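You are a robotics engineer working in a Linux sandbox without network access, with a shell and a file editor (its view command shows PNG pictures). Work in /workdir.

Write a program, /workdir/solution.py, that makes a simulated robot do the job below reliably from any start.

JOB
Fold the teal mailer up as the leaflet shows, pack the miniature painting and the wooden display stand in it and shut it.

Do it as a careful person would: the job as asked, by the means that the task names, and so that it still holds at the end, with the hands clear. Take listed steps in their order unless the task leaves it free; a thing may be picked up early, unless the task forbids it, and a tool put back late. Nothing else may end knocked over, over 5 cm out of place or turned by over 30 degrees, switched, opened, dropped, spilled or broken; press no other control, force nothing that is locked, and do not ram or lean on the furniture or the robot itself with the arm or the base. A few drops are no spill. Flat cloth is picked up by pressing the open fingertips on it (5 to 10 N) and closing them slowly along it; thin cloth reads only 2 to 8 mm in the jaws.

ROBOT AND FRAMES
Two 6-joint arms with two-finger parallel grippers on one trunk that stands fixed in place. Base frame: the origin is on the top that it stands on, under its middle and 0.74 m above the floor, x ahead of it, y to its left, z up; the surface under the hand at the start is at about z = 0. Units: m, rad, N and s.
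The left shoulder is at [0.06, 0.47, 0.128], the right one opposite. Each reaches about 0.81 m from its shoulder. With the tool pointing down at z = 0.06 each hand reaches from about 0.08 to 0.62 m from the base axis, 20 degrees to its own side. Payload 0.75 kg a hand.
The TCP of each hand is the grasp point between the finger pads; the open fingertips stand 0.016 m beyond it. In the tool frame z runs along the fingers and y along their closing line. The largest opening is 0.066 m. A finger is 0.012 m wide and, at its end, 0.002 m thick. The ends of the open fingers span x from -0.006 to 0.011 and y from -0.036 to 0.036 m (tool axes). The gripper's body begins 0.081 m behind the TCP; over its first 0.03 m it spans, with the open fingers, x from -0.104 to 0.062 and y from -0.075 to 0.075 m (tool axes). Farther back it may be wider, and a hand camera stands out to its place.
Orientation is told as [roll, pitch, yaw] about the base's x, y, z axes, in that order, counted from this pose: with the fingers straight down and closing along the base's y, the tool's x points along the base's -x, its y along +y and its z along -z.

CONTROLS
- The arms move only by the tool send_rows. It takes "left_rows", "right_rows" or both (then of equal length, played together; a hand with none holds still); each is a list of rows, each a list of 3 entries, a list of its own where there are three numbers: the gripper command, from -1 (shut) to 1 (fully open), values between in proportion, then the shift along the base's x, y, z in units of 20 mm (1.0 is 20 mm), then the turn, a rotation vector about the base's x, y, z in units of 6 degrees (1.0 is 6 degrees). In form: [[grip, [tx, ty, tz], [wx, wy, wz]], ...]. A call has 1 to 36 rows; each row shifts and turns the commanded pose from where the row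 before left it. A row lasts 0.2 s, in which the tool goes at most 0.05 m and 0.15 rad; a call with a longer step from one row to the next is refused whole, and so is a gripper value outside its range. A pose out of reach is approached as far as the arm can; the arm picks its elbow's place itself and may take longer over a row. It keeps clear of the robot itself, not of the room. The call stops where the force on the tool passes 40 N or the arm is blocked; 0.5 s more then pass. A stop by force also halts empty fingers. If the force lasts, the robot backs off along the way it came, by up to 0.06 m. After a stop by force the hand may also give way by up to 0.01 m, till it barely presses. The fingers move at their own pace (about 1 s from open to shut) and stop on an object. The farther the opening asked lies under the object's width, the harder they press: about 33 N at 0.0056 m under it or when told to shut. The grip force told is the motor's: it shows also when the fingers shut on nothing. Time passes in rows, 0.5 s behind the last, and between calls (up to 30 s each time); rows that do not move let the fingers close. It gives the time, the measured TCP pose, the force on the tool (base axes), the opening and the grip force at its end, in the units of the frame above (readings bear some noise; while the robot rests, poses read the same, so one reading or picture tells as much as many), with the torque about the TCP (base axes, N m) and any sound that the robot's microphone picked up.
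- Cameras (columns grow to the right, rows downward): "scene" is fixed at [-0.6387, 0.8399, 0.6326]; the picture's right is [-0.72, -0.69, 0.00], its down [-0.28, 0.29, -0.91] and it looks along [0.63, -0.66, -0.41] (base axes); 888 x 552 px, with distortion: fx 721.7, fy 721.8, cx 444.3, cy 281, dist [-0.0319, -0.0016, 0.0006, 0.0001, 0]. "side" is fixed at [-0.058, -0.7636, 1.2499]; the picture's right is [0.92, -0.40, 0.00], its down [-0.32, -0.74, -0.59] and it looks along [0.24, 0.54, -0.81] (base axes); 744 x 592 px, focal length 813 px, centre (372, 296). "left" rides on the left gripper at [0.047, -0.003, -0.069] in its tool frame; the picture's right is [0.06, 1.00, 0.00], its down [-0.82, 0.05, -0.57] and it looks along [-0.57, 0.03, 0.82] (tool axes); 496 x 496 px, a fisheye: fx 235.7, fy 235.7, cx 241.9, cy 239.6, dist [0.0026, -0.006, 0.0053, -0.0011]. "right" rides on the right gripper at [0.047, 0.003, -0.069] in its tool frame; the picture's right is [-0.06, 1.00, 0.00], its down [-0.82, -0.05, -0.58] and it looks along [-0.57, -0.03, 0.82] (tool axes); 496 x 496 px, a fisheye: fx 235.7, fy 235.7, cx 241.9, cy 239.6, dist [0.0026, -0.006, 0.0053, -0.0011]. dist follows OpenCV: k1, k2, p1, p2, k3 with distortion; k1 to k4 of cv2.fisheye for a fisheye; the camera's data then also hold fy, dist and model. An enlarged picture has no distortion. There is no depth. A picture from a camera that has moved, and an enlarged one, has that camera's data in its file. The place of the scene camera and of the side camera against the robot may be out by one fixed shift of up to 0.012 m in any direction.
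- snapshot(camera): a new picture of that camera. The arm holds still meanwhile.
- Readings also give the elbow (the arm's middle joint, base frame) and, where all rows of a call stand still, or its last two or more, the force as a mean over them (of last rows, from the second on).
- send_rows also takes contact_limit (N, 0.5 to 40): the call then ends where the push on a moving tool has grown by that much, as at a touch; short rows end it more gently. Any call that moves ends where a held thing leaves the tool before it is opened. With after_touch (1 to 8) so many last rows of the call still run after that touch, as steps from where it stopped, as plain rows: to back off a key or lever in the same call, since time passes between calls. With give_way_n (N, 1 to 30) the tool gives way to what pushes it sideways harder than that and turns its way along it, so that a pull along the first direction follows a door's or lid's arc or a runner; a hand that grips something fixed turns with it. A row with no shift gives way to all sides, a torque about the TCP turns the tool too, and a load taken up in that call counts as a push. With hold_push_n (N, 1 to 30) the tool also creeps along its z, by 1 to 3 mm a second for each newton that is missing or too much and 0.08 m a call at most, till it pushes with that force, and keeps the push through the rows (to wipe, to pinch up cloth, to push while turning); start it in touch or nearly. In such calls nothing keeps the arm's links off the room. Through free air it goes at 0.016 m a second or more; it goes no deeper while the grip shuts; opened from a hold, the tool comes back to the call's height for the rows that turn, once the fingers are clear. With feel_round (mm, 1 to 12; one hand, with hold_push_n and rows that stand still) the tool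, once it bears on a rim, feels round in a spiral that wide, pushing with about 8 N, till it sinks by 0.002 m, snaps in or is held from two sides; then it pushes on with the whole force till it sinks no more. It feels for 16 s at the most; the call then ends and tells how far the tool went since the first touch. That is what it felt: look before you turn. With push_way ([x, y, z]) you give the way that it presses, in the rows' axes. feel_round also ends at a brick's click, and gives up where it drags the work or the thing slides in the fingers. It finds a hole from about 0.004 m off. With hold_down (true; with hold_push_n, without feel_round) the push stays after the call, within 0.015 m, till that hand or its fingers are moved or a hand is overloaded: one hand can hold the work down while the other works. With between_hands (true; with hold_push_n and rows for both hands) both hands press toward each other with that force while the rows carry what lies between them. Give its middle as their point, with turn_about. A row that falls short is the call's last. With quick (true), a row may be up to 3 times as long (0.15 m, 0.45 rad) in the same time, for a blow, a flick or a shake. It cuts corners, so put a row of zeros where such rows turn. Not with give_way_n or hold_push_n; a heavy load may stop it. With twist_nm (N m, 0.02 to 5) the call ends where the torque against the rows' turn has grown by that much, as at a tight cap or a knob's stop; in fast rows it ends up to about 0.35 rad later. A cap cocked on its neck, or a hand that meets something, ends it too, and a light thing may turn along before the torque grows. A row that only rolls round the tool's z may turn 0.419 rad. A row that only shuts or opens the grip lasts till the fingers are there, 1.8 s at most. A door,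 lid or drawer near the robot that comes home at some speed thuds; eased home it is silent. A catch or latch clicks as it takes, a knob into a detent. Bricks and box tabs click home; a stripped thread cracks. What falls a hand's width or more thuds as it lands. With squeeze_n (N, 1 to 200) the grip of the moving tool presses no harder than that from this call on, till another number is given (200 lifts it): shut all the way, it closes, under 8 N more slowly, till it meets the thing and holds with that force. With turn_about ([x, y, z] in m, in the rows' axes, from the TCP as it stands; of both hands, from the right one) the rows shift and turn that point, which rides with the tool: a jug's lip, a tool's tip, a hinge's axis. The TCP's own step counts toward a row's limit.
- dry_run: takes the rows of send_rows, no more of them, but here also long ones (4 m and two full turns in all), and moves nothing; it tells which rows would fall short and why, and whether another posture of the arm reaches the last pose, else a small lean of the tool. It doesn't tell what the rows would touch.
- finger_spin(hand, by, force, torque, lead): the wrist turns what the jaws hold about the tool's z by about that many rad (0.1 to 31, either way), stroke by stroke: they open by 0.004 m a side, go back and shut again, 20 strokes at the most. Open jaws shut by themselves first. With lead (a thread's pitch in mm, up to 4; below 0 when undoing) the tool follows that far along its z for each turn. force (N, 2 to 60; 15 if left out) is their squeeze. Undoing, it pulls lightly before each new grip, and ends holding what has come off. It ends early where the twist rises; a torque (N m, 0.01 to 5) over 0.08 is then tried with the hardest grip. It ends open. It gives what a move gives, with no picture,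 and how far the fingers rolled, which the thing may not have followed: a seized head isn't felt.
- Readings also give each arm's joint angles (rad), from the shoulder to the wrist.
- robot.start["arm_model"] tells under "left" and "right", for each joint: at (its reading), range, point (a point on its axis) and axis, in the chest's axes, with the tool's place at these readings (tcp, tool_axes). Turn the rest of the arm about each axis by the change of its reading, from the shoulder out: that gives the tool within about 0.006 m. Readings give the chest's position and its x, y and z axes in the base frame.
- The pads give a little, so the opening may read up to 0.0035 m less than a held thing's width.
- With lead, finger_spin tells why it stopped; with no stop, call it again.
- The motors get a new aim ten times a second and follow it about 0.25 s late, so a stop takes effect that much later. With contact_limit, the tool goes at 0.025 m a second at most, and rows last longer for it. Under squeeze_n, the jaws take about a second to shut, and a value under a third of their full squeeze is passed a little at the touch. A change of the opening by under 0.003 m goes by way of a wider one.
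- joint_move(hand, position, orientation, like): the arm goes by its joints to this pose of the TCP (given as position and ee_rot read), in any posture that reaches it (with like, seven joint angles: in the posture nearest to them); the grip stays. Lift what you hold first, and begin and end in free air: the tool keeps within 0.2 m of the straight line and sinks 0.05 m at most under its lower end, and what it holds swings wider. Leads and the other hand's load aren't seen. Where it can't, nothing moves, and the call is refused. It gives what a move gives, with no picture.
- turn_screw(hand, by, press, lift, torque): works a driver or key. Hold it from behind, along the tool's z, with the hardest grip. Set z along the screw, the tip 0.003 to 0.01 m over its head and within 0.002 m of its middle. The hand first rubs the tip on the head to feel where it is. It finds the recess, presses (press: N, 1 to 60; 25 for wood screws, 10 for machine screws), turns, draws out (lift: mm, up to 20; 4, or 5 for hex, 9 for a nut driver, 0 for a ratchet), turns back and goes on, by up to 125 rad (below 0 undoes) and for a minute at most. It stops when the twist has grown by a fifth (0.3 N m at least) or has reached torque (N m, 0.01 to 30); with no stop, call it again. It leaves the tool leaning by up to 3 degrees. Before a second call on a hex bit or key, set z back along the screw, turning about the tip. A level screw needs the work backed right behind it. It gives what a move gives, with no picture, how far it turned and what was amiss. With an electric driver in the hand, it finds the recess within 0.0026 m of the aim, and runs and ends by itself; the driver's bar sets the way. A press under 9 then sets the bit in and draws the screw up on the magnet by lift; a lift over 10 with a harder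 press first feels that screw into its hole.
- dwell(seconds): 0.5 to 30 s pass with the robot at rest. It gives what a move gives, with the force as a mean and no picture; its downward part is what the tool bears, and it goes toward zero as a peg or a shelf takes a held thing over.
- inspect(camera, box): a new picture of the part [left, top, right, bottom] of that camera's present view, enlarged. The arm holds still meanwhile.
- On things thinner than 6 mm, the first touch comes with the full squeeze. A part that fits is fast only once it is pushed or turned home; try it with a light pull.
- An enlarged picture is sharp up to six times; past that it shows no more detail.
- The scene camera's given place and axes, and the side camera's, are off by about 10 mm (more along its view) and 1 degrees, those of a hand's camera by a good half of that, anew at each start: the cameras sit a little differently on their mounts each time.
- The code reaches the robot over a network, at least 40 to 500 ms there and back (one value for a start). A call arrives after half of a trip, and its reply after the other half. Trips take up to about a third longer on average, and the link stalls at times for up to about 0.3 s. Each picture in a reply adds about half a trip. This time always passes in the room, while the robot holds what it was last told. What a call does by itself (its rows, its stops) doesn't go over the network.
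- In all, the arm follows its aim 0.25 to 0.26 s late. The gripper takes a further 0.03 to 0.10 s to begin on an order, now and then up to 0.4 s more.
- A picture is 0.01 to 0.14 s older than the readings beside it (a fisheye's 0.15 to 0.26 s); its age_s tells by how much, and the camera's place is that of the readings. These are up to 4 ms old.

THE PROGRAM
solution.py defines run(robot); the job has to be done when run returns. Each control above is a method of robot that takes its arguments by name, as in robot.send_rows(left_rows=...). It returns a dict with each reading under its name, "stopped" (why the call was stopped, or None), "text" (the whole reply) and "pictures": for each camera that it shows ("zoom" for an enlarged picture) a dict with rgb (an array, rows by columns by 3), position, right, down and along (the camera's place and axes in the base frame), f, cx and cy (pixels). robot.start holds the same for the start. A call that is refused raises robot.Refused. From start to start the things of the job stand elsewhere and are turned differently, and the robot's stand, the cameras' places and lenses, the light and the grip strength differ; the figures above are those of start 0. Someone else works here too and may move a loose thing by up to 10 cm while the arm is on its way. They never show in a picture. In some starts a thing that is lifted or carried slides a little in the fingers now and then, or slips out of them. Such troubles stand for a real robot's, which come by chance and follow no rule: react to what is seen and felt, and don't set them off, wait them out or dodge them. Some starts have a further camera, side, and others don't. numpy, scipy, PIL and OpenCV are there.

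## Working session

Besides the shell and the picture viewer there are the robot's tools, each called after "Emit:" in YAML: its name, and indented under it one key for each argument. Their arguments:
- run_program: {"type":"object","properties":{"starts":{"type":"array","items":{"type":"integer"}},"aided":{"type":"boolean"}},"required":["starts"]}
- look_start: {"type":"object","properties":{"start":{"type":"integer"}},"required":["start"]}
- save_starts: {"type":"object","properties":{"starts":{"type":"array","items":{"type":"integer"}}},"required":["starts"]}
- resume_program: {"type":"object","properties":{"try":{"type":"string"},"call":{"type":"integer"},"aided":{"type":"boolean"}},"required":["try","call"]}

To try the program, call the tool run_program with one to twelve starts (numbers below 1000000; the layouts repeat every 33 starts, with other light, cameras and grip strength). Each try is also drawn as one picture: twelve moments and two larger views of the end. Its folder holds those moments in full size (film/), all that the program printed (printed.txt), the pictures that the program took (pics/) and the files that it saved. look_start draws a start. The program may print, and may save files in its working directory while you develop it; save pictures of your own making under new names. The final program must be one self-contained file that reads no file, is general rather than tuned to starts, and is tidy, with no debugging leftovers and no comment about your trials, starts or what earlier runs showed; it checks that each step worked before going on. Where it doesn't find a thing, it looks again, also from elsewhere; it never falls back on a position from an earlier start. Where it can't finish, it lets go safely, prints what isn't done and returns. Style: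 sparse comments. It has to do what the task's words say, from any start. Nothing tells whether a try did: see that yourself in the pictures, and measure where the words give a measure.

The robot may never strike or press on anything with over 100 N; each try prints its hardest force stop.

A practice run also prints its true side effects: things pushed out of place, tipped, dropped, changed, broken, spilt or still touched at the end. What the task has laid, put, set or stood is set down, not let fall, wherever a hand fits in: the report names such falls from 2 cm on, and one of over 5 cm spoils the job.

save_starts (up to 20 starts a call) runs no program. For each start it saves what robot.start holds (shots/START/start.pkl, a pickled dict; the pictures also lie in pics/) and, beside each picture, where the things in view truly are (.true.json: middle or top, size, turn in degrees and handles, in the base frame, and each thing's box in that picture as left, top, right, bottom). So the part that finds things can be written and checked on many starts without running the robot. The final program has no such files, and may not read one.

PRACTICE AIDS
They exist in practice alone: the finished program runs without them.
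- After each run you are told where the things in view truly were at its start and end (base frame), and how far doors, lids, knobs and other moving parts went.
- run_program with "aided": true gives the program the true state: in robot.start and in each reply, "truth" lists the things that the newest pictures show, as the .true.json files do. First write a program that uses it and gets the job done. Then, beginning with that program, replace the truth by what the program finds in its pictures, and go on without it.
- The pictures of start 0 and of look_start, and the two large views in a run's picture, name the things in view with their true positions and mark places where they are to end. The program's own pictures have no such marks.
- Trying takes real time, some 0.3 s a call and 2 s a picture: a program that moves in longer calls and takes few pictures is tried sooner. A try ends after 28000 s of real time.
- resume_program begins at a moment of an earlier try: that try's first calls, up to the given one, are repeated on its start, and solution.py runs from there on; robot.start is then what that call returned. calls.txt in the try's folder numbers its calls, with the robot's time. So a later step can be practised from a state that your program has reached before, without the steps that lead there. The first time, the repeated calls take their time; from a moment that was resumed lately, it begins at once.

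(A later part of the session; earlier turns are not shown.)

Emit:
run_program:
  starts: [165,173,188,189,190,191,192,193,194,195,196,197]
  aided: true

```text
start 165: the program ran to its end; ended at 1013 s after 462 calls; force stops 0; side effects: none; picture: runs/083_start165/film.png
truly, at the start (base frame, m): teal mailer middle [0.192, 0.08, 0.002], turned -88.0 degrees; miniature painting middle [0.564, 0.304, 0.008], turned 17.0 degrees; teal mailer inside top [0.196, 0.08, 0.003], turned -88.0 degrees; wooden display stand middle [0.053, -0.289, 0.008], turned -129.0 degrees; teal mailer right back ear middle [0.292, -0.052, 0.002], turned to 0.0 degrees (shut 90.0, open 0.0); teal mailer right lid wing middle [0.391, -0.035, 0.002], turned to 0.0 degrees (shut 90.0, open 0.0); orange colour block middle [0.338, -0.24, 0.008], turned -7.0 degrees; teal mailer right wall top middle [0.196, -0.095, 0.002], turned to 0.0 degrees (shut 90.0, open 0.0); teal mailer right inner wall middle [0.197, -0.129, 0.002], turned to 0.0 degrees (shut 90.0, open 0.0); teal mailer right outer wall middle [0.196, -0.06, 0.002], turned to 0.0 degrees (shut 90.0, open 0.0); teal mailer left lid wing middle [0.384, 0.206, 0.002], turned to 0.0 degrees (shut 90.0, open 0.0); blue colour block middle [0.538, 0.22, 0.008], turned -177.0 degrees; teal mailer back wall middle [0.29, 0.082, 0.002], turned to -0.0 degrees (shut 90.0, open 0.0); teal mailer left back ear middle [0.285, 0.217, 0.002], turned to 0.0 degrees (shut 90.0, open 0.0); teal mailer lid middle [0.386, 0.085, 0.002], turned to -0.0 degrees (shut 90.0, open 0.0); leaflet middle [0.53, -0.298, 0.133], turned -85.0 degrees
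truly, at the end (base frame, m): teal mailer middle [0.243, 0.045, 0.002], turned -91.0 degrees; miniature painting middle [0.244, 0.079, 0.011], turned -2.0 degrees; teal mailer inside top [0.247, 0.045, 0.003], turned -91.0 degrees; wooden display stand middle [0.244, 0.008, 0.011], turned -1.0 degrees; teal mailer left wall top middle [0.246, 0.15, 0.064], turned to 94.8 degrees (shut 90.0, open 0.0); teal mailer left front ear middle [0.208, 0.151, 0.033], turned to 89.6 degrees (shut 90.0, open 0.0); teal mailer left lid wing middle [0.245, 0.142, 0.039], turned to 89.0 degrees (shut 90.0, open 0.0); teal mailer left outer wall middle [0.246, 0.153, 0.033], turned to 89.6 degrees (shut 90.0, open 0.0); teal mailer left inner wall middle [0.246, 0.146, 0.033], turned to 84.6 degrees (shut 90.0, open 0.0); teal mailer left back ear middle [0.282, 0.149, 0.031], turned to 89.6 degrees (shut 90.0, open 0.0); teal mailer right wall top middle [0.24, -0.06, 0.064], turned to 91.9 degrees (shut 90.0, open 0.0); teal mailer lid middle [0.243, 0.045, 0.062], turned to 90.8 degrees (shut 90.0, open 0.0); teal mailer right front ear middle [0.202, -0.059, 0.033], turned to 89.6 degrees (shut 90.0, open 0.0); teal mailer right outer wall middle [0.24, -0.064, 0.033], turned to 89.6 degrees (shut 90.0, open 0.0); orange colour block middle [0.338, -0.24, 0.008], turned -7.0 degrees; teal mailer right lid wing middle [0.24, -0.053, 0.039], turned to 89.1 degrees (shut 90.0, open 0.0)
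truly, parts that move: teal mailer right back ear turns from 90 (shut) to 0 (open) degrees: 0 at the start, 0 to 139.9 on the way, 89.6 at the end; teal mailer right lid wing turns from 90 (shut) to 0 (open) degrees: 0 at the start, 0 to 156.6 on the way, 89.1 at the end; teal mailer right wall top turns from 90 (shut) to 0 (open) degrees: 0 at the start, 0 to 99.4 on the way, 91.9 at the end; teal mailer right inner wall turns from 90 (shut) to 0 (open) degrees: 0 at the start, 0 to 110.5 on the way, 87.4 at the end; teal mailer right outer wall turns from 90 (shut) to 0 (open) degrees: 0 at the start, 0 to 90.4 on the way, 89.6 at the end; teal mailer left lid wing turns from 90 (shut) to 0 (open) degrees: 0 at the start, 0 to 159.5 on the way, 89 at the end; teal mailer back wall turns from 90 (shut) to 0 (open) degrees: -0 at the start, -0.1 to 91.2 on the way, 91.2 at the end; teal mailer left back ear turns from 90 (shut) to 0 (open) degrees: 0 at the start, 0 to 138.5 on the way, 89.6 at the end

start 173: the program ran to its end; ended at 1138 s after 474 calls; force stops 0; side effects: none; picture: runs/083_start173/film.png
truly, at the start (base frame, m): teal mailer middle [0.174, 0.028, 0.002], turned -60.0 degrees; miniature painting middle [0.346, 0.367, 0.008], turned 132.0 degrees; teal mailer inside top [0.177, 0.03, 0.003], turned -60.0 degrees; wooden display stand middle [0.239, -0.435, 0.008], turned -142.0 degrees; teal mailer lid middle [0.342, 0.126, 0.002], turned to -0.0 degrees (shut 90.0, open 0.0); teal mailer right inner wall middle [0.279, -0.152, 0.002], turned to 0.0 degrees (shut 90.0, open 0.0); teal mailer right wall top middle [0.262, -0.123, 0.002], turned to 0.0 degrees (shut 90.0, open 0.0); teal mailer right back ear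 middle [0.325, -0.039, 0.002], turned to 0.0 degrees (shut 90.0, open 0.0); teal mailer back wall middle [0.258, 0.078, 0.002], turned to -0.0 degrees (shut 90.0, open 0.0); teal mailer right outer wall middle [0.244, -0.093, 0.002], turned to 0.0 degrees (shut 90.0, open 0.0); teal mailer tuck flap middle [0.422, 0.173, 0.002], turned to -0.0 degrees (shut 90.0, open 0.0); teal mailer left lid wing middle [0.282, 0.231, 0.002], turned to 0.0 degrees (shut 90.0, open 0.0); teal mailer right lid wing middle [0.404, 0.023, 0.002], turned to 0.0 degrees (shut 90.0, open 0.0); teal mailer left back ear middle [0.189, 0.194, 0.002], turned to 0.0 degrees (shut 90.0, open 0.0); orange colour block middle [0.338, -0.29, 0.008], turned -7.0 degrees; teal mailer right front ear middle [0.158, -0.137, 0.002], turned to -0.0 degrees (shut 90.0, open 0.0)
truly, at the end (base frame, m): teal mailer middle [0.244, 0.019, 0.002], turned -93.0 degrees; miniature painting middle [0.246, 0.054, 0.011], turned 177.0 degrees; teal mailer inside top [0.248, 0.019, 0.003], turned -93.0 degrees; wooden display stand middle [0.244, -0.015, 0.011], turned -3.0 degrees; teal mailer left wall top middle [0.249, 0.125, 0.064], turned to 94.9 degrees (shut 90.0, open 0.0); teal mailer right wall top middle [0.238, -0.086, 0.064], turned to 92.5 degrees (shut 90.0, open 0.0); teal mailer left front ear middle [0.211, 0.126, 0.033], turned to 89.6 degrees (shut 90.0, open 0.0); teal mailer left outer wall middle [0.249, 0.128, 0.033], turned to 89.6 degrees (shut 90.0, open 0.0); teal mailer left lid wing middle [0.25, 0.117, 0.039], turned to 88.8 degrees (shut 90.0, open 0.0); teal mailer left inner wall middle [0.249, 0.121, 0.033], turned to 84.9 degrees (shut 90.0, open 0.0); teal mailer right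 front ear middle [0.2, -0.084, 0.033], turned to 89.6 degrees (shut 90.0, open 0.0); teal mailer right outer wall middle [0.238, -0.089, 0.033], turned to 89.6 degrees (shut 90.0, open 0.0); teal mailer left back ear middle [0.286, 0.123, 0.032], turned to 89.6 degrees (shut 90.0, open 0.0); teal mailer right lid wing middle [0.24, -0.078, 0.039], turned to 89.0 degrees (shut 90.0, open 0.0); teal mailer right inner wall middle [0.238, -0.082, 0.033], turned to 86.9 degrees (shut 90.0, open 0.0); teal mailer right back ear middle [0.275, -0.087, 0.032], turned to 89.6 degrees (shut 90.0, open 0.0)
truly, parts that move: teal mailer lid turns from 90 (shut) to 0 (open) degrees: -0 at the start, -2.1 to 92.8 on the way, 92.7 at the end; teal mailer right inner wall turns from 90 (shut) to 0 (open) degrees: 0 at the start, 0 to 109.1 on the way, 86.9 at the end; teal mailer right wall top turns from 90 (shut) to 0 (open) degrees: 0 at the start, -0.1 to 99 on the way, 92.5 at the end; teal mailer right back ear turns from 90 (shut) to 0 (open) degrees: 0 at the start, -0.2 to 138.4 on the way, 89.6 at the end; teal mailer back wall turns from 90 (shut) to 0 (open) degrees: -0 at the start, -0.1 to 133.6 on the way, 88.7 at the end; teal mailer right outer wall turns from 90 (shut) to 0 (open) degrees: 0 at the start, 0 to 90.4 on the way, 89.6 at the end; teal mailer tuck flap turns from 90 (shut) to 0 (open) degrees: -0 at the start, -0 to 115.8 on the way, 86.6 at the end; teal mailer left lid wing turns from 90 (shut) to 0 (open) degrees: 0 at the start, 0 to 156.1 on the way, 88.8 at the end

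start 188: the program ran to its end; ended at 1103 s after 463 calls; force stops 0; side effects: none; picture: runs/083_start188/film.png
truly, at the start (base frame, m): teal mailer middle [0.217, 0.042, 0.002], turned -84.0 degrees; miniature painting middle [0.35, 0.441, 0.008], turned 47.0 degrees; teal mailer inside top [0.221, 0.042, 0.003], turned -84.0 degrees; wooden display stand middle [0.066, -0.298, 0.008], turned -8.0 degrees; teal mailer right back ear middle [0.326, -0.083, 0.002], turned to 0.0 degrees (shut 90.0, open 0.0); teal mailer right lid wing middle [0.423, -0.059, 0.002], turned to 0.0 degrees (shut 90.0, open 0.0); teal mailer back wall middle [0.314, 0.051, 0.002], turned to -0.0 degrees (shut 90.0, open 0.0); teal mailer left lid wing middle [0.4, 0.181, 0.002], turned to 0.0 degrees (shut 90.0, open 0.0); teal mailer right outer wall middle [0.23, -0.098, 0.002], turned to 0.0 degrees (shut 90.0, open 0.0); teal mailer lid middle [0.41, 0.06, 0.002], turned to -0.0 degrees (shut 90.0, open 0.0); teal mailer left back ear middle [0.3, 0.185, 0.002], turned to 0.0 degrees (shut 90.0, open 0.0); teal mailer right wall top middle [0.233, -0.132, 0.002], turned to 0.0 degrees (shut 90.0, open 0.0); blue colour block middle [0.538, 0.22, 0.008], turned -177.0 degrees; teal mailer right inner wall middle [0.237, -0.166, 0.002], turned to 0.0 degrees (shut 90.0, open 0.0); orange colour block middle [0.338, -0.24, 0.008], turned -7.0 degrees; teal mailer tuck flap middle [0.503, 0.069, 0.002], turned to -0.0 degrees (shut 90.0, open 0.0)
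truly, at the end (base frame, m): teal mailer middle [0.242, 0.035, 0.002], turned -98.0 degrees; miniature painting middle [0.248, 0.069, 0.011], turned 173.0 degrees; teal mailer inside top [0.246, 0.034, 0.003], turned -98.0 degrees; wooden display stand middle [0.237, 0.0, 0.011], turned 172.0 degrees; teal mailer left wall top middle [0.257, 0.139, 0.064], turned to 94.3 degrees (shut 90.0, open 0.0); teal mailer left front ear middle [0.219, 0.144, 0.034], turned to 89.6 degrees (shut 90.0, open 0.0); teal mailer left lid wing middle [0.256, 0.131, 0.039], turned to 88.7 degrees (shut 90.0, open 0.0); teal mailer left outer wall middle [0.258, 0.142, 0.033], turned to 89.6 degrees (shut 90.0, open 0.0); teal mailer right wall top middle [0.227, -0.069, 0.064], turned to 92.9 degrees (shut 90.0, open 0.0); teal mailer left inner wall middle [0.257, 0.135, 0.033], turned to 85.4 degrees (shut 90.0, open 0.0); teal mailer left back ear middle [0.293, 0.134, 0.031], turned to 89.6 degrees (shut 90.0, open 0.0); teal mailer right front ear middle [0.189, -0.064, 0.034], turned to 89.6 degrees (shut 90.0, open 0.0); teal mailer right outer wall middle [0.227, -0.073, 0.033], turned to 89.6 degrees (shut 90.0, open 0.0); teal mailer right lid wing middle [0.228, -0.062, 0.039], turned to 89.0 degrees (shut 90.0, open 0.0); teal mailer right inner wall middle [0.228, -0.066, 0.033], turned to 86.4 degrees (shut 90.0, open 0.0); teal mailer lid middle [0.243, 0.035, 0.062], turned to 90.8 degrees (shut 90.0, open 0.0)
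truly, parts that move: teal mailer right back ear turns from 90 (shut) to 0 (open) degrees: 0 at the start, -0.1 to 140.8 on the way, 89.6 at the end; teal mailer right lid wing turns from 90 (shut) to 0 (open) degrees: 0 at the start, 0 to 156.5 on the way, 89 at the end; teal mailer back wall turns from 90 (shut) to 0 (open) degrees: -0 at the start, -0.1 to 91.2 on the way, 91.2 at the end; teal mailer left lid wing turns from 90 (shut) to 0 (open) degrees: 0 at the start, 0 to 149.5 on the way, 88.7 at the end; teal mailer right outer wall turns from 90 (shut) to 0 (open) degrees: 0 at the start, 0 to 90.4 on the way, 89.6 at the end; teal mailer lid turns from 90 (shut) to 0 (open) degrees: -0 at the start, -2.4 to 90.8 on the way, 90.8 at the end; teal mailer left back ear turns from 90 (shut) to 0 (open) degrees: 0 at the start, 0 to 140.8 on the way, 89.6 at the end; teal mailer right wall top turns from 90 (shut) to 0 (open) degrees: 0 at the start, 0 to 99.3 on the way, 92.9 at the end

start 189: the program ran to its end; ended at 1170 s after 474 calls; force stops 0; side effects: none; picture: runs/083_start189/film.png
truly, at the start (base frame, m): teal mailer middle [0.18, 0.083, 0.002], turned -90.0 degrees; miniature painting middle [0.328, 0.316, 0.008], turned -105.0 degrees; teal mailer inside top [0.184, 0.083, 0.003], turned -90.0 degrees; wooden display stand middle [0.226, -0.346, 0.008], turned 154.0 degrees; teal mailer left lid wing middle [0.376, 0.203, 0.002], turned to 0.0 degrees (shut 90.0, open 0.0); teal mailer right lid wing middle [0.376, -0.038, 0.002], turned to 0.0 degrees (shut 90.0, open 0.0); teal mailer right back ear middle [0.277, -0.052, 0.002], turned to 0.0 degrees (shut 90.0, open 0.0); orange colour block middle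 [0.338, -0.24, 0.008], turned -7.0 degrees; teal mailer left back ear middle [0.277, 0.218, 0.002], turned to 0.0 degrees (shut 90.0, open 0.0); blue colour block middle [0.538, 0.22, 0.008], turned -177.0 degrees; teal mailer right wall top middle [0.18, -0.092, 0.002], turned to 0.0 degrees (shut 90.0, open 0.0); teal mailer right inner wall middle [0.18, -0.127, 0.002], turned to 0.0 degrees (shut 90.0, open 0.0); teal mailer right outer wall middle [0.18, -0.057, 0.002], turned to 0.0 degrees (shut 90.0, open 0.0); teal mailer lid middle [0.375, 0.083, 0.002], turned to -0.0 degrees (shut 90.0, open 0.0); teal mailer tuck flap middle [0.467, 0.083, 0.002], turned to -0.0 degrees (shut 90.0, open 0.0); teal mailer back wall middle [0.278, 0.083, 0.002], turned to -0.0 degrees (shut 90.0, open 0.0)
truly, at the end (base frame, m): teal mailer middle [0.246, 0.051, 0.002], turned -93.0 degrees; miniature painting middle [0.248, 0.088, 0.011], turned -3.0 degrees; teal mailer inside top [0.25, 0.051, 0.003], turned -93.0 degrees; wooden display stand middle [0.243, 0.015, 0.011], turned -3.0 degrees; teal mailer left wall top middle [0.251, 0.157, 0.064], turned to 94.4 degrees (shut 90.0, open 0.0); teal mailer left front ear middle [0.213, 0.158, 0.033], turned to 89.6 degrees (shut 90.0, open 0.0); teal mailer left lid wing middle [0.251, 0.149, 0.039], turned to 89.2 degrees (shut 90.0, open 0.0); teal mailer left outer wall middle [0.251, 0.16, 0.033], turned to 89.6 degrees (shut 90.0, open 0.0); teal mailer left inner wall middle [0.25, 0.153, 0.033], turned to 84.9 degrees (shut 90.0, open 0.0); teal mailer left back ear middle [0.287, 0.155, 0.032], turned to 89.6 degrees (shut 90.0, open 0.0); teal mailer right wall top middle [0.241, -0.054, 0.064], turned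 to 91.2 degrees (shut 90.0, open 0.0); teal mailer lid middle [0.247, 0.051, 0.062], turned to 91.6 degrees (shut 90.0, open 0.0); orange colour block middle [0.338, -0.24, 0.008], turned -7.0 degrees; teal mailer front wall middle [0.178, 0.055, 0.033], turned to 87.1 degrees (shut 90.0, open 0.0); teal mailer tuck flap middle [0.182, 0.055, 0.032], turned to 87.9 degrees (shut 90.0, open 0.0); teal mailer right front ear middle [0.202, -0.052, 0.033], turned to 89.6 degrees (shut 90.0, open 0.0)
truly, parts that move: teal mailer left lid wing turns from 90 (shut) to 0 (open) degrees: 0 at the start, 0 to 159 on the way, 89.2 at the end; teal mailer right lid wing turns from 90 (shut) to 0 (open) degrees: 0 at the start, 0 to 154.2 on the way, 89 at the end; teal mailer right back ear turns from 90 (shut) to 0 (open) degrees: 0 at the start, -0.1 to 141.1 on the way, 89.6 at the end; teal mailer left back ear turns from 90 (shut) to 0 (open) degrees: 0 at the start, 0 to 140.1 on the way, 89.6 at the end; teal mailer right wall top turns from 90 (shut) to 0 (open) degrees: 0 at the start, 0 to 99.5 on the way, 91.2 at the end; teal mailer right inner wall turns from 90 (shut) to 0 (open) degrees: 0 at the start, 0 to 109.4 on the way, 88 at the end; teal mailer right outer wall turns from 90 (shut) to 0 (open) degrees: 0 at the start, 0 to 90.4 on the way, 89.5 at the end; teal mailer lid turns from 90 (shut) to 0 (open) degrees: -0 at the start, -2.6 to 91.7 on the way, 91.6 at the end

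start 190: the program ran to its end; ended at 180 s after 105 calls; force stops 0; side effects: none; picture: runs/083_start190/film.png
truly, at the start (base frame, m): teal mailer middle [0.205, -0.034, 0.002], turned -92.0 degrees; miniature painting middle [0.392, 0.305, 0.008], turned 82.0 degrees; teal mailer inside top [0.209, -0.034, 0.003], turned -92.0 degrees; wooden display stand middle [0.037, -0.244, 0.008], turned -3.0 degrees; teal mailer left back ear middle [0.305, 0.098, 0.002], turned to 0.0 degrees (shut 90.0, open 0.0); teal mailer right back ear middle [0.298, -0.172, 0.002], turned to 0.0 degrees (shut 90.0, open 0.0); teal mailer right lid wing middle [0.398, -0.16, 0.002], turned to 0.0 degrees (shut 90.0, open 0.0); teal mailer left lid wing middle [0.404, 0.081, 0.002], turned to 0.0 degrees (shut 90.0, open 0.0); teal mailer back wall middle [0.303, -0.037, 0.002], turned to -0.0 degrees (shut 90.0, open 0.0); teal mailer lid middle [0.399, -0.04, 0.002], turned to -0.0 degrees (shut 90.0, open 0.0); teal mailer left wall top middle [0.21, 0.141, 0.002], turned to 0.0 degrees (shut 90.0, open 0.0); teal mailer left outer wall middle [0.209, 0.106, 0.002], turned to 0.0 degrees (shut 90.0, open 0.0); teal mailer left inner wall middle [0.211, 0.175, 0.002], turned to 0.0 degrees (shut 90.0, open 0.0); teal mailer right outer wall middle [0.201, -0.174, 0.002], turned to 0.0 degrees (shut 90.0, open 0.0); teal mailer right wall top middle [0.2, -0.209, 0.002], turned to 0.0 degrees (shut 90.0, open 0.0); teal mailer tuck flap middle [0.492, -0.042, 0.002], turned to -0.0 degrees (shut 90.0, open 0.0)
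truly, at the end (base frame, m): teal mailer middle [0.202, -0.042, 0.002], turned -93.0 degrees; miniature painting middle [0.392, 0.305, 0.008], turned 82.0 degrees; teal mailer inside top [0.206, -0.042, 0.003], turned -93.0 degrees; wooden display stand middle [0.037, -0.244, 0.008], turned -3.0 degrees; teal mailer left inner wall middle [0.211, 0.167, 0.002], turned to -0.0 degrees (shut 90.0, open 0.0); teal mailer right inner wall middle [0.192, -0.251, 0.002], turned to -0.0 degrees (shut 90.0, open 0.0); teal mailer right wall top middle [0.194, -0.217, 0.002], turned to -0.0 degrees (shut 90.0, open 0.0); teal mailer left wall top middle [0.209, 0.132, 0.002], turned to -0.0 degrees (shut 90.0, open 0.0); teal mailer right outer wall middle [0.195, -0.182, 0.002], turned to 0.0 degrees (shut 90.0, open 0.0); teal mailer right front ear middle [0.099, -0.173, 0.002], turned to 0.0 degrees (shut 90.0, open 0.0); teal mailer left outer wall middle [0.208, 0.098, 0.002], turned to 0.0 degrees (shut 90.0, open 0.0); teal mailer left front ear middle [0.111, 0.097, 0.002], turned to 0.1 degrees (shut 90.0, open 0.0); teal mailer right back ear middle [0.292, -0.181, 0.002], turned to 0.0 degrees (shut 90.0, open 0.0); orange colour block middle [0.338, -0.34, 0.008], turned -7.0 degrees; teal mailer left back ear middle [0.304, 0.088, 0.002], turned to 0.2 degrees (shut 90.0, open 0.0); teal mailer front wall middle [0.104, -0.038, 0.002], turned to -0.0 degrees (shut 90.0, open 0.0)
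truly, parts that move: teal mailer left back ear turns from 90 (shut) to 0 (open) degrees: 0 at the start, 0 to 0.2 on the way, 0.2 at the end; teal mailer right back ear turns from 90 (shut) to 0 (open) degrees: 0 at the start, 0 to 0 on the way, 0 at the end; teal mailer right lid wing turns from 90 (shut) to 0 (open) degrees: 0 at the start, 0 to 0.1 on the way, 0.1 at the end; teal mailer left lid wing turns from 90 (shut) to 0 (open) degrees: 0 at the start, 0 to 34.8 on the way, 14.5 at the end; teal mailer back wall turns from 90 (shut) to 0 (open) degrees: -0 at the start, -0.1 to -0 on the way, 0 at the end; teal mailer lid turns from 90 (shut) to 0 (open) degrees: -0 at the start, -0 to -0 on the way, 0 at the end; teal mailer left wall top turns from 90 (shut) to 0 (open) degrees: 0 at the start, 0 to 0 on the way, -0 at the end; teal mailer left outer wall turns from 90 (shut) to 0 (open) degrees: 0 at the start, 0 to 0.1 on the way, 0 at the end

start 191: the program ran to its end; ended at 1202 s after 460 calls; force stops 0; side effects: none; picture: runs/083_start191/film.png
truly, at the start (base frame, m): teal mailer middle [0.173, 0.031, 0.002], turned -70.0 degrees; miniature painting middle [0.384, 0.384, 0.008], turned 161.0 degrees; teal mailer inside top [0.177, 0.032, 0.003], turned -70.0 degrees; wooden display stand middle [0.164, -0.338, 0.008], turned 178.0 degrees; teal mailer right back ear middle [0.31, -0.064, 0.002], turned to 0.0 degrees (shut 90.0, open 0.0); teal mailer right wall top middle [0.232, -0.134, 0.002], turned to 0.0 degrees (shut 90.0, open 0.0); teal mailer right inner wall middle [0.244, -0.166, 0.002], turned to 0.0 degrees (shut 90.0, open 0.0); orange colour block middle [0.338, -0.24, 0.008], turned -7.0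 degrees; teal mailer right outer wall middle [0.22, -0.101, 0.002], turned to 0.0 degrees (shut 90.0, open 0.0); teal mailer right lid wing middle [0.398, -0.017, 0.002], turned to 0.0 degrees (shut 90.0, open 0.0); teal mailer left lid wing middle [0.318, 0.21, 0.002], turned to 0.0 degrees (shut 90.0, open 0.0); leaflet middle [0.519, -0.285, 0.133], turned -93.0 degrees; teal mailer back wall middle [0.266, 0.064, 0.002], turned to -0.0 degrees (shut 90.0, open 0.0); teal mailer left back ear middle [0.219, 0.19, 0.002], turned to 0.0 degrees (shut 90.0, open 0.0); teal mailer lid middle [0.357, 0.096, 0.002], turned to -0.0 degrees (shut 90.0, open 0.0); teal mailer right front ear middle [0.127, -0.128, 0.002], turned to -0.0 degrees (shut 90.0, open 0.0)
truly, at the end (base frame, m): teal mailer middle [0.246, 0.049, 0.002], turned -94.0 degrees; miniature painting middle [0.25, 0.085, 0.011], turned 178.0 degrees; teal mailer inside top [0.25, 0.048, 0.003], turned -94.0 degrees; wooden display stand middle [0.243, 0.013, 0.011], turned -5.0 degrees; teal mailer left wall top middle [0.254, 0.154, 0.064], turned to 92.2 degrees (shut 90.0, open 0.0); teal mailer left front ear middle [0.216, 0.156, 0.033], turned to 89.6 degrees (shut 90.0, open 0.0); teal mailer left lid wing middle [0.253, 0.146, 0.039], turned to 89.5 degrees (shut 90.0, open 0.0); teal mailer left outer wall middle [0.254, 0.157, 0.033], turned to 89.6 degrees (shut 90.0, open 0.0); teal mailer left inner wall middle [0.254, 0.15, 0.033], turned to 87.2 degrees (shut 90.0, open 0.0); teal mailer left back ear middle [0.29, 0.151, 0.031], turned to 89.6 degrees (shut 90.0, open 0.0); teal mailer right wall top middle [0.239, -0.056, 0.064], turned to 93.7 degrees (shut 90.0, open 0.0); teal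 mailer lid middle [0.247, 0.049, 0.062], turned to 90.8 degrees (shut 90.0, open 0.0); orange colour block middle [0.338, -0.24, 0.008], turned -7.0 degrees; teal mailer front wall middle [0.179, 0.053, 0.033], turned to 88.0 degrees (shut 90.0, open 0.0); teal mailer tuck flap middle [0.183, 0.053, 0.032], turned to 88.8 degrees (shut 90.0, open 0.0); teal mailer right front ear middle [0.201, -0.054, 0.033], turned to 89.6 degrees (shut 90.0, open 0.0)
truly, parts that move: teal mailer right back ear turns from 90 (shut) to 0 (open) degrees: 0 at the start, -0.1 to 144.5 on the way, 89.6 at the end; teal mailer right wall top turns from 90 (shut) to 0 (open) degrees: 0 at the start, 0 to 99 on the way, 93.7 at the end; teal mailer right inner wall turns from 90 (shut) to 0 (open) degrees: 0 at the start, 0 to 107.2 on the way, 85.6 at the end; teal mailer right outer wall turns from 90 (shut) to 0 (open) degrees: 0 at the start, 0 to 90.4 on the way, 89.6 at the end; teal mailer right lid wing turns from 90 (shut) to 0 (open) degrees: 0 at the start, 0 to 154.1 on the way, 89.2 at the end; teal mailer left lid wing turns from 90 (shut) to 0 (open) degrees: 0 at the start, 0 to 155.9 on the way, 89.5 at the end; teal mailer back wall turns from 90 (shut) to 0 (open) degrees: -0 at the start, -0.1 to 91.2 on the way, 91.2 at the end; teal mailer left back ear turns from 90 (shut) to 0 (open) degrees: 0 at the start, 0 to 138.3 on the way, 89.6 at the end

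start 192: the program ran to its end; ended at 1278 s after 525 calls; force stops 0; side effects: none; picture: runs/083_start192/film.png
truly, at the start (base frame, m): teal mailer middle [0.177, -0.009, 0.002], turned -64.0 degrees; miniature painting middle [0.294, 0.325, 0.008], turned 155.0 degrees; teal mailer inside top [0.181, -0.007, 0.003], turned -64.0 degrees; wooden display stand middle [0.037, -0.248, 0.008], turned -177.0 degrees; teal mailer left lid wing middle [0.302, 0.185, 0.002], turned to 0.0 degrees (shut 90.0, open 0.0); teal mailer tuck flap middle [0.436, 0.116, 0.002], turned to -0.0 degrees (shut 90.0, open 0.0); teal mailer lid middle [0.353, 0.075, 0.002], turned to -0.0 degrees (shut 90.0, open 0.0); teal mailer right back ear middle [0.323, -0.089, 0.002], turned to 0.0 degrees (shut 90.0, open 0.0); teal mailer left back ear middle [0.206, 0.154, 0.002], turned to 0.0 degrees (shut 90.0, open 0.0); teal mailer right outer wall middle [0.238, -0.135, 0.002], turned to 0.0 degrees (shut 90.0, open 0.0); teal mailer right wall top middle [0.253, -0.167, 0.002], turned to 0.0 degrees (shut 90.0, open 0.0); blue colour block middle [0.538, 0.12, 0.008], turned -177.0 degrees; teal mailer right inner wall middle [0.268, -0.198, 0.002], turned to 0.0 degrees (shut 90.0, open 0.0); teal mailer back wall middle [0.266, 0.034, 0.002], turned to -0.0 degrees (shut 90.0, open 0.0); teal mailer right lid wing middle [0.406, -0.033, 0.002], turned to 0.0 degrees (shut 90.0, open 0.0); teal mailer right front ear middle [0.149, -0.173, 0.002], turned to -0.0 degrees (shut 90.0, open 0.0)
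truly, at the end (base frame, m): teal mailer middle [0.241, 0.022, 0.002], turned -93.0 degrees; miniature painting middle [0.244, 0.057, 0.011], turned 178.0 degrees; teal mailer inside top [0.245, 0.022, 0.003], turned -93.0 degrees; wooden display stand middle [0.238, -0.014, 0.011], turned 176.0 degrees; teal mailer left wall top middle [0.246, 0.127, 0.064], turned to 94.9 degrees (shut 90.0, open 0.0); teal mailer left front ear middle [0.209, 0.129, 0.033], turned to 89.6 degrees (shut 90.0, open 0.0); teal mailer left lid wing middle [0.246, 0.12, 0.039], turned to 88.7 degrees (shut 90.0, open 0.0); teal mailer left outer wall middle [0.247, 0.131, 0.033], turned to 89.6 degrees (shut 90.0, open 0.0); teal mailer right wall top middle [0.235, -0.083, 0.064], turned to 92.1 degrees (shut 90.0, open 0.0); teal mailer left inner wall middle [0.246, 0.124, 0.033], turned to 84.8 degrees (shut 90.0, open 0.0); teal mailer left back ear middle [0.282, 0.125, 0.031], turned to 89.6 degrees (shut 90.0, open 0.0); teal mailer right front ear middle [0.197, -0.081, 0.033], turned to 89.6 degrees (shut 90.0, open 0.0); teal mailer right outer wall middle [0.235, -0.086, 0.033], turned to 89.6 degrees (shut 90.0, open 0.0); teal mailer right lid wing middle [0.235, -0.075, 0.039], turned to 89.1 degrees (shut 90.0, open 0.0); teal mailer right inner wall middle [0.235, -0.079, 0.033], turned to 87.3 degrees (shut 90.0, open 0.0); teal mailer right back ear middle [0.271, -0.085, 0.031], turned to 89.6 degrees (shut 90.0, open 0.0)
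truly, parts that move: teal mailer left lid wing turns from 90 (shut) to 0 (open) degrees: 0 at the start, 0 to 155.5 on the way, 88.7 at the end; teal mailer tuck flap turns from 90 (shut) to 0 (open) degrees: -0 at the start, -0 to 123.6 on the way, 88.7 at the end; teal mailer lid turns from 90 (shut) to 0 (open) degrees: -0 at the start, -3.1 to 90.8 on the way, 90.8 at the end; teal mailer right back ear turns from 90 (shut) to 0 (open) degrees: 0 at the start, 0 to 140.6 on the way, 89.6 at the end; teal mailer left back ear turns from 90 (shut) to 0 (open) degrees: 0 at the start, 0 to 140 on the way, 89.6 at the end; teal mailer right outer wall turns from 90 (shut) to 0 (open) degrees: 0 at the start, 0 to 90.4 on the way, 89.6 at the end; teal mailer right wall top turns from 90 (shut) to 0 (open) degrees: 0 at the start, -0.1 to 99.6 on the way, 92.1 at the end; teal mailer right inner wall turns from 90 (shut) to 0 (open) degrees: 0 at the start, 0 to 109 on the way, 87.3 at the end

start 193: the program ran to its end; ended at 293 s after 138 calls; force stops 0; side effects: none; picture: runs/083_start193/film.png
truly, at the start (base frame, m): teal mailer middle [0.207, 0.072, 0.002], turned -102.0 degrees; miniature painting middle [0.377, 0.336, 0.008], turned -109.0 degrees; teal mailer inside top [0.211, 0.071, 0.003], turned -102.0 degrees; wooden display stand middle [0.089, -0.282, 0.008], turned -140.0 degrees; teal mailer right back ear middle [0.274, -0.08, 0.002], turned to 0.0 degrees (shut 90.0, open 0.0); teal mailer right lid wing middle [0.374, -0.086, 0.002], turned to 0.0 degrees (shut 90.0, open 0.0); teal mailer back wall middle [0.303, 0.052, 0.002], turned to -0.0 degrees (shut 90.0, open 0.0); teal mailer right outer wall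 middle [0.178, -0.065, 0.002], turned to 0.0 degrees (shut 90.0, open 0.0); teal mailer lid middle [0.397, 0.033, 0.002], turned to -0.0 degrees (shut 90.0, open 0.0); teal mailer left back ear middle [0.329, 0.184, 0.002], turned to 0.0 degrees (shut 90.0, open 0.0); teal mailer right wall top middle [0.171, -0.099, 0.002], turned to 0.0 degrees (shut 90.0, open 0.0); teal mailer left inner wall middle [0.249, 0.277, 0.002], turned to 0.0 degrees (shut 90.0, open 0.0); teal mailer left wall top middle [0.242, 0.243, 0.002], turned to 0.0 degrees (shut 90.0, open 0.0); teal mailer right inner wall middle [0.164, -0.133, 0.002], turned to 0.0 degrees (shut 90.0, open 0.0); teal mailer left lid wing middle [0.423, 0.15, 0.002], turned to 0.0 degrees (shut 90.0, open 0.0); teal mailer left outer wall middle [0.235, 0.209, 0.002], turned to 0.0 degrees (shut 90.0, open 0.0)
truly, at the end (base frame, m): teal mailer middle [0.245, 0.044, 0.002], turned -98.0 degrees; miniature painting middle [0.377, 0.336, 0.008], turned -109.0 degrees; teal mailer inside top [0.249, 0.043, 0.003], turned -98.0 degrees; wooden display stand middle [0.089, -0.282, 0.008], turned -140.0 degrees; teal mailer left front ear middle [0.169, 0.19, 0.012], turned to 0.0 degrees (shut 90.0, open 0.0); teal mailer left inner wall middle [0.273, 0.251, 0.002], turned to -0.0 degrees (shut 90.0, open 0.0); teal mailer left wall top middle [0.269, 0.217, 0.002], turned to -0.0 degrees (shut 90.0, open 0.0); teal mailer right inner wall middle [0.216, -0.164, 0.002], turned to 0.0 degrees (shut 90.0, open 0.0); teal mailer left outer wall middle [0.264, 0.182, 0.002], turned to 0.3 degrees (shut 90.0, open 0.0); teal mailer right wall top middle [0.221, -0.13, 0.002], turned to 0.0 degrees (shut 90.0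, open 0.0); orange colour block middle [0.338, -0.24, 0.008], turned -7.0 degrees; teal mailer right front ear middle [0.132, -0.077, 0.012], turned to 0.2 degrees (shut 90.0, open 0.0); teal mailer right outer wall middle [0.225, -0.095, 0.002], turned to 0.4 degrees (shut 90.0, open 0.0); teal mailer front wall middle [0.15, 0.057, 0.013], turned to 20.7 degrees (shut 90.0, open 0.0); teal mailer left back ear middle [0.355, 0.165, 0.017], turned to 0.1 degrees (shut 90.0, open 0.0); teal mailer right back ear middle [0.318, -0.103, 0.017], turned to 0.0 degrees (shut 90.0, open 0.0)
truly, parts that move: teal mailer right back ear turns from 90 (shut) to 0 (open) degrees: 0 at the start, 0 to 0 on the way, 0 at the end; teal mailer right lid wing turns from 90 (shut) to 0 (open) degrees: 0 at the start, 0 to 0 on the way, 0 at the end; teal mailer back wall turns from 90 (shut) to 0 (open) degrees: -0 at the start, -0.1 to 79.2 on the way, 29.7 at the end; teal mailer right outer wall turns from 90 (shut) to 0 (open) degrees: 0 at the start, 0 to 0.5 on the way, 0.4 at the end; teal mailer lid turns from 90 (shut) to 0 (open) degrees: -0 at the start, -1.2 to 8.9 on the way, -1.2 at the end; teal mailer left back ear turns from 90 (shut) to 0 (open) degrees: 0 at the start, 0 to 0.1 on the way, 0.1 at the end; teal mailer right wall top turns from 90 (shut) to 0 (open) degrees: 0 at the start, 0 to 0 on the way, 0 at the end; teal mailer left inner wall turns from 90 (shut) to 0 (open) degrees: 0 at the start, 0 to 0 on the way, -0 at the end

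start 194: the program ran to its end; ended at 225 s after 130 calls; force stops 0; side effects: none; picture: runs/083_start194/film.png
truly, at the start (base frame, m): teal mailer middle [0.205, -0.072, 0.002], turned -80.0 degrees; miniature painting middle [0.282, 0.329, 0.008], turned -61.0 degrees; teal mailer inside top [0.209, -0.071, 0.003], turned -80.0 degrees; wooden display stand middle [0.242, -0.379, 0.008], turned 79.0 degrees; teal mailer left lid wing middle [0.377, 0.081, 0.002], turned to 0.0 degrees (shut 90.0, open 0.0); teal mailer left back ear middle [0.277, 0.078, 0.002], turned to 0.0 degrees (shut 90.0, open 0.0); teal mailer lid middle [0.397, -0.038, 0.002], turned to -0.0 degrees (shut 90.0, open 0.0); teal mailer back wall middle [0.302, -0.055, 0.002], turned to -0.0 degrees (shut 90.0, open 0.0); teal mailer tuck flap middle [0.488, -0.022, 0.002], turned to -0.0 degrees (shut 90.0, open 0.0); teal mailer left outer wall middle [0.181, 0.066, 0.002], turned to 0.0 degrees (shut 90.0, open 0.0); leaflet middle [0.511, -0.42, 0.133], turned -88.0 degrees; orange colour block middle [0.338, -0.34, 0.008], turned -7.0 degrees; teal mailer left wall top middle [0.175, 0.1, 0.002], turned to 0.0 degrees (shut 90.0, open 0.0); teal mailer left inner wall middle [0.169, 0.134, 0.002], turned to 0.0 degrees (shut 90.0, open 0.0); blue colour block middle [0.538, 0.12, 0.008], turned -177.0 degrees; teal mailer right lid wing middle [0.419, -0.156, 0.002], turned to 0.0 degrees (shut 90.0, open 0.0)
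truly, at the end (base frame, m): teal mailer middle [0.206, -0.079, 0.002], turned -80.0 degrees; miniature painting middle [0.299, 0.349, 0.008], turned -40.0 degrees; teal mailer inside top [0.209, -0.079, 0.003], turned -80.0 degrees; wooden display stand middle [0.242, -0.379, 0.008], turned 79.0 degrees; teal mailer right front ear middle [0.133, -0.229, 0.002], turned to 0.0 degrees (shut 90.0, open 0.0); teal mailer right wall top middle [0.235, -0.252, 0.002], turned to -0.0 degrees (shut 90.0, open 0.0); teal mailer right outer wall middle [0.229, -0.217, 0.002], turned to -0.0 degrees (shut 90.0, open 0.0); teal mailer right inner wall middle [0.241, -0.286, 0.002], turned to -0.0 degrees (shut 90.0, open 0.0); teal mailer left inner wall middle [0.17, 0.127, 0.002], turned to -0.0 degrees (shut 90.0, open 0.0); teal mailer left wall top middle [0.176, 0.093, 0.002], turned to 0.0 degrees (shut 90.0, open 0.0); teal mailer front wall middle [0.109, -0.096, 0.002], turned to -0.0 degrees (shut 90.0, open 0.0); teal mailer right back ear middle [0.324, -0.196, 0.002], turned to 0.0 degrees (shut 90.0, open 0.0); orange colour block middle [0.338, -0.34, 0.008], turned -7.0 degrees; teal mailer left outer wall middle [0.182, 0.059, 0.002], turned to 0.0 degrees (shut 90.0, open 0.0); teal mailer left back ear middle [0.278, 0.07, 0.002], turned to 0.1 degrees (shut 90.0, open 0.0); teal mailer left front ear middle [0.087, 0.037, 0.002], turned to 0.0 degrees (shut 90.0, open 0.0)
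truly, parts that move: teal mailer left lid wing turns from 90 (shut) to 0 (open) degrees: 0 at the start, 0 to 1.2 on the way, 1.2 at the end; teal mailer left back ear turns from 90 (shut) to 0 (open) degrees: 0 at the start, 0 to 0.1 on the way, 0.1 at the end; teal mailer lid turns from 90 (shut) to 0 (open) degrees: -0 at the start, -0 to -0 on the way, 0 at the end; teal mailer back wall turns from 90 (shut) to 0 (open) degrees: -0 at the start, -0 to -0 on the way, -0 at the end; teal mailer tuck flap turns from 90 (shut) to 0 (open) degrees: -0 at the start, -0 to 0.2 on the way, 0.2 at the end; teal mailer left outer wall turns from 90 (shut) to 0 (open) degrees: 0 at the start, 0 to 0 on the way, 0 at the end; teal mailer left wall top turns from 90 (shut) to 0 (open) degrees: 0 at the start, 0 to 0 on the way, 0 at the end; teal mailer left inner wall turns from 90 (shut) to 0 (open) degrees: 0 at the start, 0 to 0 on the way, -0 at the end

start 195: the program ran to its end; ended at 499 s after 198 calls; force stops 0; side effects: none; picture: runs/083_start195/film.png
truly, at the start (base frame, m): teal mailer middle [0.175, 0.012, 0.002], turned -79.0 degrees; miniature painting middle [0.373, 0.26, 0.008], turned -33.0 degrees; teal mailer inside top [0.178, 0.012, 0.003], turned -79.0 degrees; wooden display stand middle [0.218, -0.396, 0.008], turned 164.0 degrees; orange colour block middle [0.338, -0.29, 0.008], turned -7.0 degrees; leaflet middle [0.512, -0.348, 0.133], turned -94.0 degrees; teal mailer right back ear middle [0.296, -0.101, 0.002], turned to 0.0 degrees (shut 90.0, open 0.0); teal mailer right lid wing middle [0.39, -0.068, 0.002], turned to 0.0 degrees (shut 90.0, open 0.0); teal mailer right inner wall middle [0.216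, -0.193, 0.002], turned to 0.0 degrees (shut 90.0, open 0.0); teal mailer left lid wing middle [0.343, 0.168, 0.002], turned to 0.0 degrees (shut 90.0, open 0.0); teal mailer right wall top middle [0.209, -0.16, 0.002], turned to 0.0 degrees (shut 90.0, open 0.0); teal mailer left back ear middle [0.243, 0.163, 0.002], turned to 0.0 degrees (shut 90.0, open 0.0); teal mailer lid middle [0.365, 0.05, 0.002], turned to -0.0 degrees (shut 90.0, open 0.0); teal mailer right outer wall middle [0.202, -0.126, 0.002], turned to 0.0 degrees (shut 90.0, open 0.0); teal mailer back wall middle [0.271, 0.031, 0.002], turned to -0.0 degrees (shut 90.0, open 0.0); teal mailer tuck flap middle [0.456, 0.068, 0.002], turned to -0.0 degrees (shut 90.0, open 0.0)
truly, at the end (base frame, m): teal mailer middle [0.247, 0.012, 0.002], turned -93.0 degrees; miniature painting middle [0.367, 0.287, 0.008], turned -37.0 degrees; teal mailer inside top [0.251, 0.011, 0.003], turned -93.0 degrees; wooden display stand middle [0.218, -0.396, 0.008], turned 164.0 degrees; teal mailer left front ear middle [0.159, 0.151, 0.012], turned to -1.0 degrees (shut 90.0, open 0.0); teal mailer right inner wall middle [0.237, -0.197, 0.002], turned to -0.0 degrees (shut 90.0, open 0.0); teal mailer left inner wall middle [0.258, 0.22, 0.002], turned to -0.0 degrees (shut 90.0, open 0.0); teal mailer right front ear middle [0.146, -0.118, 0.012], turned to 0.0 degrees (shut 90.0, open 0.0); teal mailer left wall top middle [0.256, 0.186, 0.002], turned to -0.0 degrees (shut 90.0, open 0.0); teal mailer right wall top middle [0.239, -0.163, 0.002], turned to -0.0 degrees (shut 90.0, open 0.0); teal mailer left outer wall middle [0.254, 0.151, 0.002], turned to 0.0 degrees (shut 90.0, open 0.0); teal mailer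 right outer wall middle [0.24, -0.128, 0.002], turned to 0.2 degrees (shut 90.0, open 0.0); orange colour block middle [0.338, -0.29, 0.008], turned -7.0 degrees; teal mailer right back ear middle [0.332, -0.128, 0.019], turned to 0.0 degrees (shut 90.0, open 0.0); teal mailer left back ear middle [0.345, 0.142, 0.019], turned to 0.1 degrees (shut 90.0, open 0.0); teal mailer left lid wing middle [0.416, 0.116, 0.09], turned to 49.8 degrees (shut 90.0, open 0.0)
truly, parts that move: teal mailer right back ear turns from 90 (shut) to 0 (open) degrees: 0 at the start, 0 to 0 on the way, 0 at the end; teal mailer right lid wing turns from 90 (shut) to 0 (open) degrees: 0 at the start, -0.8 to 0.1 on the way, -0.7 at the end; teal mailer right inner wall turns from 90 (shut) to 0 (open) degrees: 0 at the start, 0 to 0 on the way, -0 at the end; teal mailer left lid wing turns from 90 (shut) to 0 (open) degrees: 0 at the start, 0 to 57.3 on the way, 49.8 at the end; teal mailer right wall top turns from 90 (shut) to 0 (open) degrees: 0 at the start, 0 to 0 on the way, -0 at the end; teal mailer left back ear turns from 90 (shut) to 0 (open) degrees: 0 at the start, 0 to 0.1 on the way, 0.1 at the end; teal mailer lid turns from 90 (shut) to 0 (open) degrees: -0 at the start, -0.5 to 7.8 on the way, 0.2 at the end; teal mailer right outer wall turns from 90 (shut) to 0 (open) degrees: 0 at the start, 0 to 0.2 on the way, 0.2 at the end

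start 196: the program ran to its end; ended at 1244 s after 570 calls; force stops 0; side effects: none; picture: runs/083_start196/film.png
truly, at the start (base frame, m): teal mailer middle [0.217, 0.02, 0.002], turned -73.0 degrees; miniature painting middle [0.307, 0.279, 0.008], turned 56.0 degrees; teal mailer inside top [0.221, 0.021, 0.003], turned -73.0 degrees; wooden display stand middle [0.085, -0.268, 0.008], turned 16.0 degrees; teal mailer left lid wing middle [0.37, 0.192, 0.002], turned to 0.0 degrees (shut 90.0, open 0.0); teal mailer left back ear middle [0.271, 0.177, 0.002], turned to 0.0 degrees (shut 90.0, open 0.0); teal mailer lid middle [0.403, 0.076, 0.002], turned to -0.0 degrees (shut 90.0, open 0.0); teal mailer tuck flap middle [0.492, 0.102, 0.002], turned to -0.0 degrees (shut 90.0, open 0.0); teal mailer back wall middle [0.311, 0.048, 0.002], turned to -0.0 degrees (shut 90.0, open 0.0); teal mailer right outer wall middle [0.257, -0.114, 0.002], turned to 0.0 degrees (shut 90.0, open 0.0); blue colour block middle [0.538, 0.22, 0.008], turned -177.0 degrees; teal mailer right wall top middle [0.267, -0.147, 0.002], turned to 0.0 degrees (shut 90.0, open 0.0); teal mailer right back ear middle [0.348, -0.082, 0.002], turned to 0.0 degrees (shut 90.0, open 0.0); teal mailer right inner wall middle [0.276, -0.18, 0.002], turned to 0.0 degrees (shut 90.0, open 0.0); teal mailer left outer wall middle [0.177, 0.154, 0.002], turned to 0.0 degrees (shut 90.0, open 0.0); teal mailer right front ear middle [0.162, -0.137, 0.002], turned to -0.0 degrees (shut 90.0, open 0.0)
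truly, at the end (base frame, m): teal mailer middle [0.246, 0.046, 0.002], turned -90.0 degrees; miniature painting middle [0.25, 0.08, 0.011], turned -179.0 degrees; teal mailer inside top [0.25, 0.046, 0.003], turned -90.0 degrees; wooden display stand middle [0.249, 0.006, 0.011], turned 180.0 degrees; teal mailer left wall top middle [0.247, 0.151, 0.064], turned to 95.0 degrees (shut 90.0, open 0.0); teal mailer left front ear middle [0.209, 0.151, 0.033], turned to 89.6 degrees (shut 90.0, open 0.0); teal mailer left lid wing middle [0.248, 0.143, 0.039], turned to 89.1 degrees (shut 90.0, open 0.0); teal mailer left outer wall middle [0.247, 0.154, 0.033], turned to 89.6 degrees (shut 90.0, open 0.0); teal mailer left inner wall middle [0.247, 0.147, 0.033], turned to 85.3 degrees (shut 90.0, open 0.0); teal mailer right wall top middle [0.246, -0.06, 0.064], turned to 93.0 degrees (shut 90.0, open 0.0); teal mailer left back ear middle [0.284, 0.15, 0.032], turned to 89.6 degrees (shut 90.0, open 0.0); teal mailer right front ear middle [0.207, -0.059, 0.033], turned to 89.6 degrees (shut 90.0, open 0.0); teal mailer lid middle [0.248, 0.046, 0.062], turned to 92.5 degrees (shut 90.0, open 0.0); teal mailer right outer wall middle [0.246, -0.063, 0.033], turned to 89.6 degrees (shut 90.0, open 0.0); orange colour block middle [0.338, -0.241, 0.008], turned -3.0 degrees; teal mailer right lid wing middle [0.247, -0.052, 0.039], turned to 89.0 degrees (shut 90.0, open 0.0)
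truly, parts that move: teal mailer left lid wing turns from 90 (shut) to 0 (open) degrees: 0 at the start, 0 to 156.2 on the way, 89.1 at the end; teal mailer left back ear turns from 90 (shut) to 0 (open) degrees: 0 at the start, 0 to 136.2 on the way, 89.6 at the end; teal mailer lid turns from 90 (shut) to 0 (open) degrees: -0 at the start, -0.6 to 92.6 on the way, 92.5 at the end; teal mailer tuck flap turns from 90 (shut) to 0 (open) degrees: -0 at the start, -0 to 118.2 on the way, 86.8 at the end; teal mailer back wall turns from 90 (shut) to 0 (open) degrees: -0 at the start, -0.1 to 90.2 on the way, 89.2 at the end; teal mailer right outer wall turns from 90 (shut) to 0 (open) degrees: 0 at the start, 0 to 90.4 on the way, 89.6 at the end; teal mailer right wall top turns from 90 (shut) to 0 (open) degrees: 0 at the start, 0 to 99.2 on the way, 93 at the end; teal mailer right back ear turns from 90 (shut) to 0 (open) degrees: 0 at the start, -0.1 to 137.1 on the way, 89.5 at the end

start 197: the program ran to its end; ended at 1276 s after 573 calls; force stops 0; side effects: none; picture: runs/083_start197/film.png
truly, at the start (base frame, m): teal mailer middle [0.195, 0.059, 0.002], turned -104.0 degrees; miniature painting middle [0.226, 0.378, 0.008], turned -124.0 degrees; teal mailer inside top [0.199, 0.058, 0.003], turned -104.0 degrees; wooden display stand middle [0.111, -0.26, 0.008], turned -75.0 degrees; teal mailer back wall middle [0.291, 0.036, 0.002], turned to -0.0 degrees (shut 90.0, open 0.0); teal mailer lid middle [0.385, 0.014, 0.002], turned to -0.0 degrees (shut 90.0, open 0.0); teal mailer right back ear middle [0.258, -0.094, 0.002], turned to 0.0 degrees (shut 90.0, open 0.0); teal mailer right lid wing middle [0.358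, -0.104, 0.002], turned to 0.0 degrees (shut 90.0, open 0.0); teal mailer right outer wall middle [0.163, -0.077, 0.002], turned to 0.0 degrees (shut 90.0, open 0.0); teal mailer left back ear middle [0.321, 0.168, 0.002], turned to 0.0 degrees (shut 90.0, open 0.0); teal mailer right wall top middle [0.154, -0.111, 0.002], turned to 0.0 degrees (shut 90.0, open 0.0); teal mailer left lid wing middle [0.414, 0.131, 0.002], turned to 0.0 degrees (shut 90.0, open 0.0); teal mailer tuck flap middle [0.475, -0.008, 0.002], turned to -0.0 degrees (shut 90.0, open 0.0); teal mailer right inner wall middle [0.146, -0.144, 0.002], turned to 0.0 degrees (shut 90.0, open 0.0); teal mailer front wall middle [0.1, 0.082, 0.002], turned to 0.0 degrees (shut 90.0, open 0.0); teal mailer left outer wall middle [0.228, 0.195, 0.002], turned to 0.0 degrees (shut 90.0, open 0.0)
truly, at the end (base frame, m): teal mailer middle [0.246, 0.037, 0.002], turned -94.0 degrees; miniature painting middle [0.25, 0.076, 0.011], turned -3.0 degrees; teal mailer inside top [0.25, 0.037, 0.003], turned -94.0 degrees; wooden display stand middle [0.245, 0.002, 0.011], turned 176.0 degrees; teal mailer left wall top middle [0.252, 0.142, 0.064], turned to 94.2 degrees (shut 90.0, open 0.0); teal mailer left front ear middle [0.214, 0.144, 0.034], turned to 89.6 degrees (shut 90.0, open 0.0); teal mailer left lid wing middle [0.251, 0.134, 0.039], turned to 89.0 degrees (shut 90.0, open 0.0); teal mailer left outer wall middle [0.253, 0.145, 0.033], turned to 89.6 degrees (shut 90.0, open 0.0); teal mailer left inner wall middle [0.252, 0.138, 0.033], turned to 85.2 degrees (shut 90.0, open 0.0); teal mailer right wall top middle [0.239, -0.068, 0.064], turned to 92.6 degrees (shut 90.0, open 0.0);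 teal mailer left back ear middle [0.288, 0.14, 0.031], turned to 89.6 degrees (shut 90.0, open 0.0); teal mailer right front ear middle [0.201, -0.065, 0.034], turned to 89.6 degrees (shut 90.0, open 0.0); teal mailer lid middle [0.246, 0.037, 0.062], turned to 90.8 degrees (shut 90.0, open 0.0); teal mailer right outer wall middle [0.239, -0.071, 0.033], turned to 89.6 degrees (shut 90.0, open 0.0); teal mailer right lid wing middle [0.239, -0.06, 0.039], turned to 89.0 degrees (shut 90.0, open 0.0); teal mailer right inner wall middle [0.239, -0.064, 0.033], turned to 86.8 degrees (shut 90.0, open 0.0)
truly, parts that move: teal mailer back wall turns from 90 (shut) to 0 (open) degrees: -0 at the start, -0 to 91.2 on the way, 91.2 at the end; teal mailer lid turns from 90 (shut) to 0 (open) degrees: -0 at the start, -1.5 to 90.8 on the way, 90.8 at the end; teal mailer right back ear turns from 90 (shut) to 0 (open) degrees: 0 at the start, 0 to 138.6 on the way, 89.6 at the end; teal mailer right lid wing turns from 90 (shut) to 0 (open) degrees: 0 at the start, 0 to 155.3 on the way, 89 at the end; teal mailer right outer wall turns from 90 (shut) to 0 (open) degrees: 0 at the start, 0 to 90.4 on the way, 89.6 at the end; teal mailer left back ear turns from 90 (shut) to 0 (open) degrees: 0 at the start, 0 to 136.5 on the way, 89.6 at the end; teal mailer right wall top turns from 90 (shut) to 0 (open) degrees: 0 at the start, -0.1 to 99.3 on the way, 92.6 at the end; teal mailer left lid wing turns from 90 (shut) to 0 (open) degrees: 0 at the start, 0 to 152.4 on the way, 89 at the end
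```

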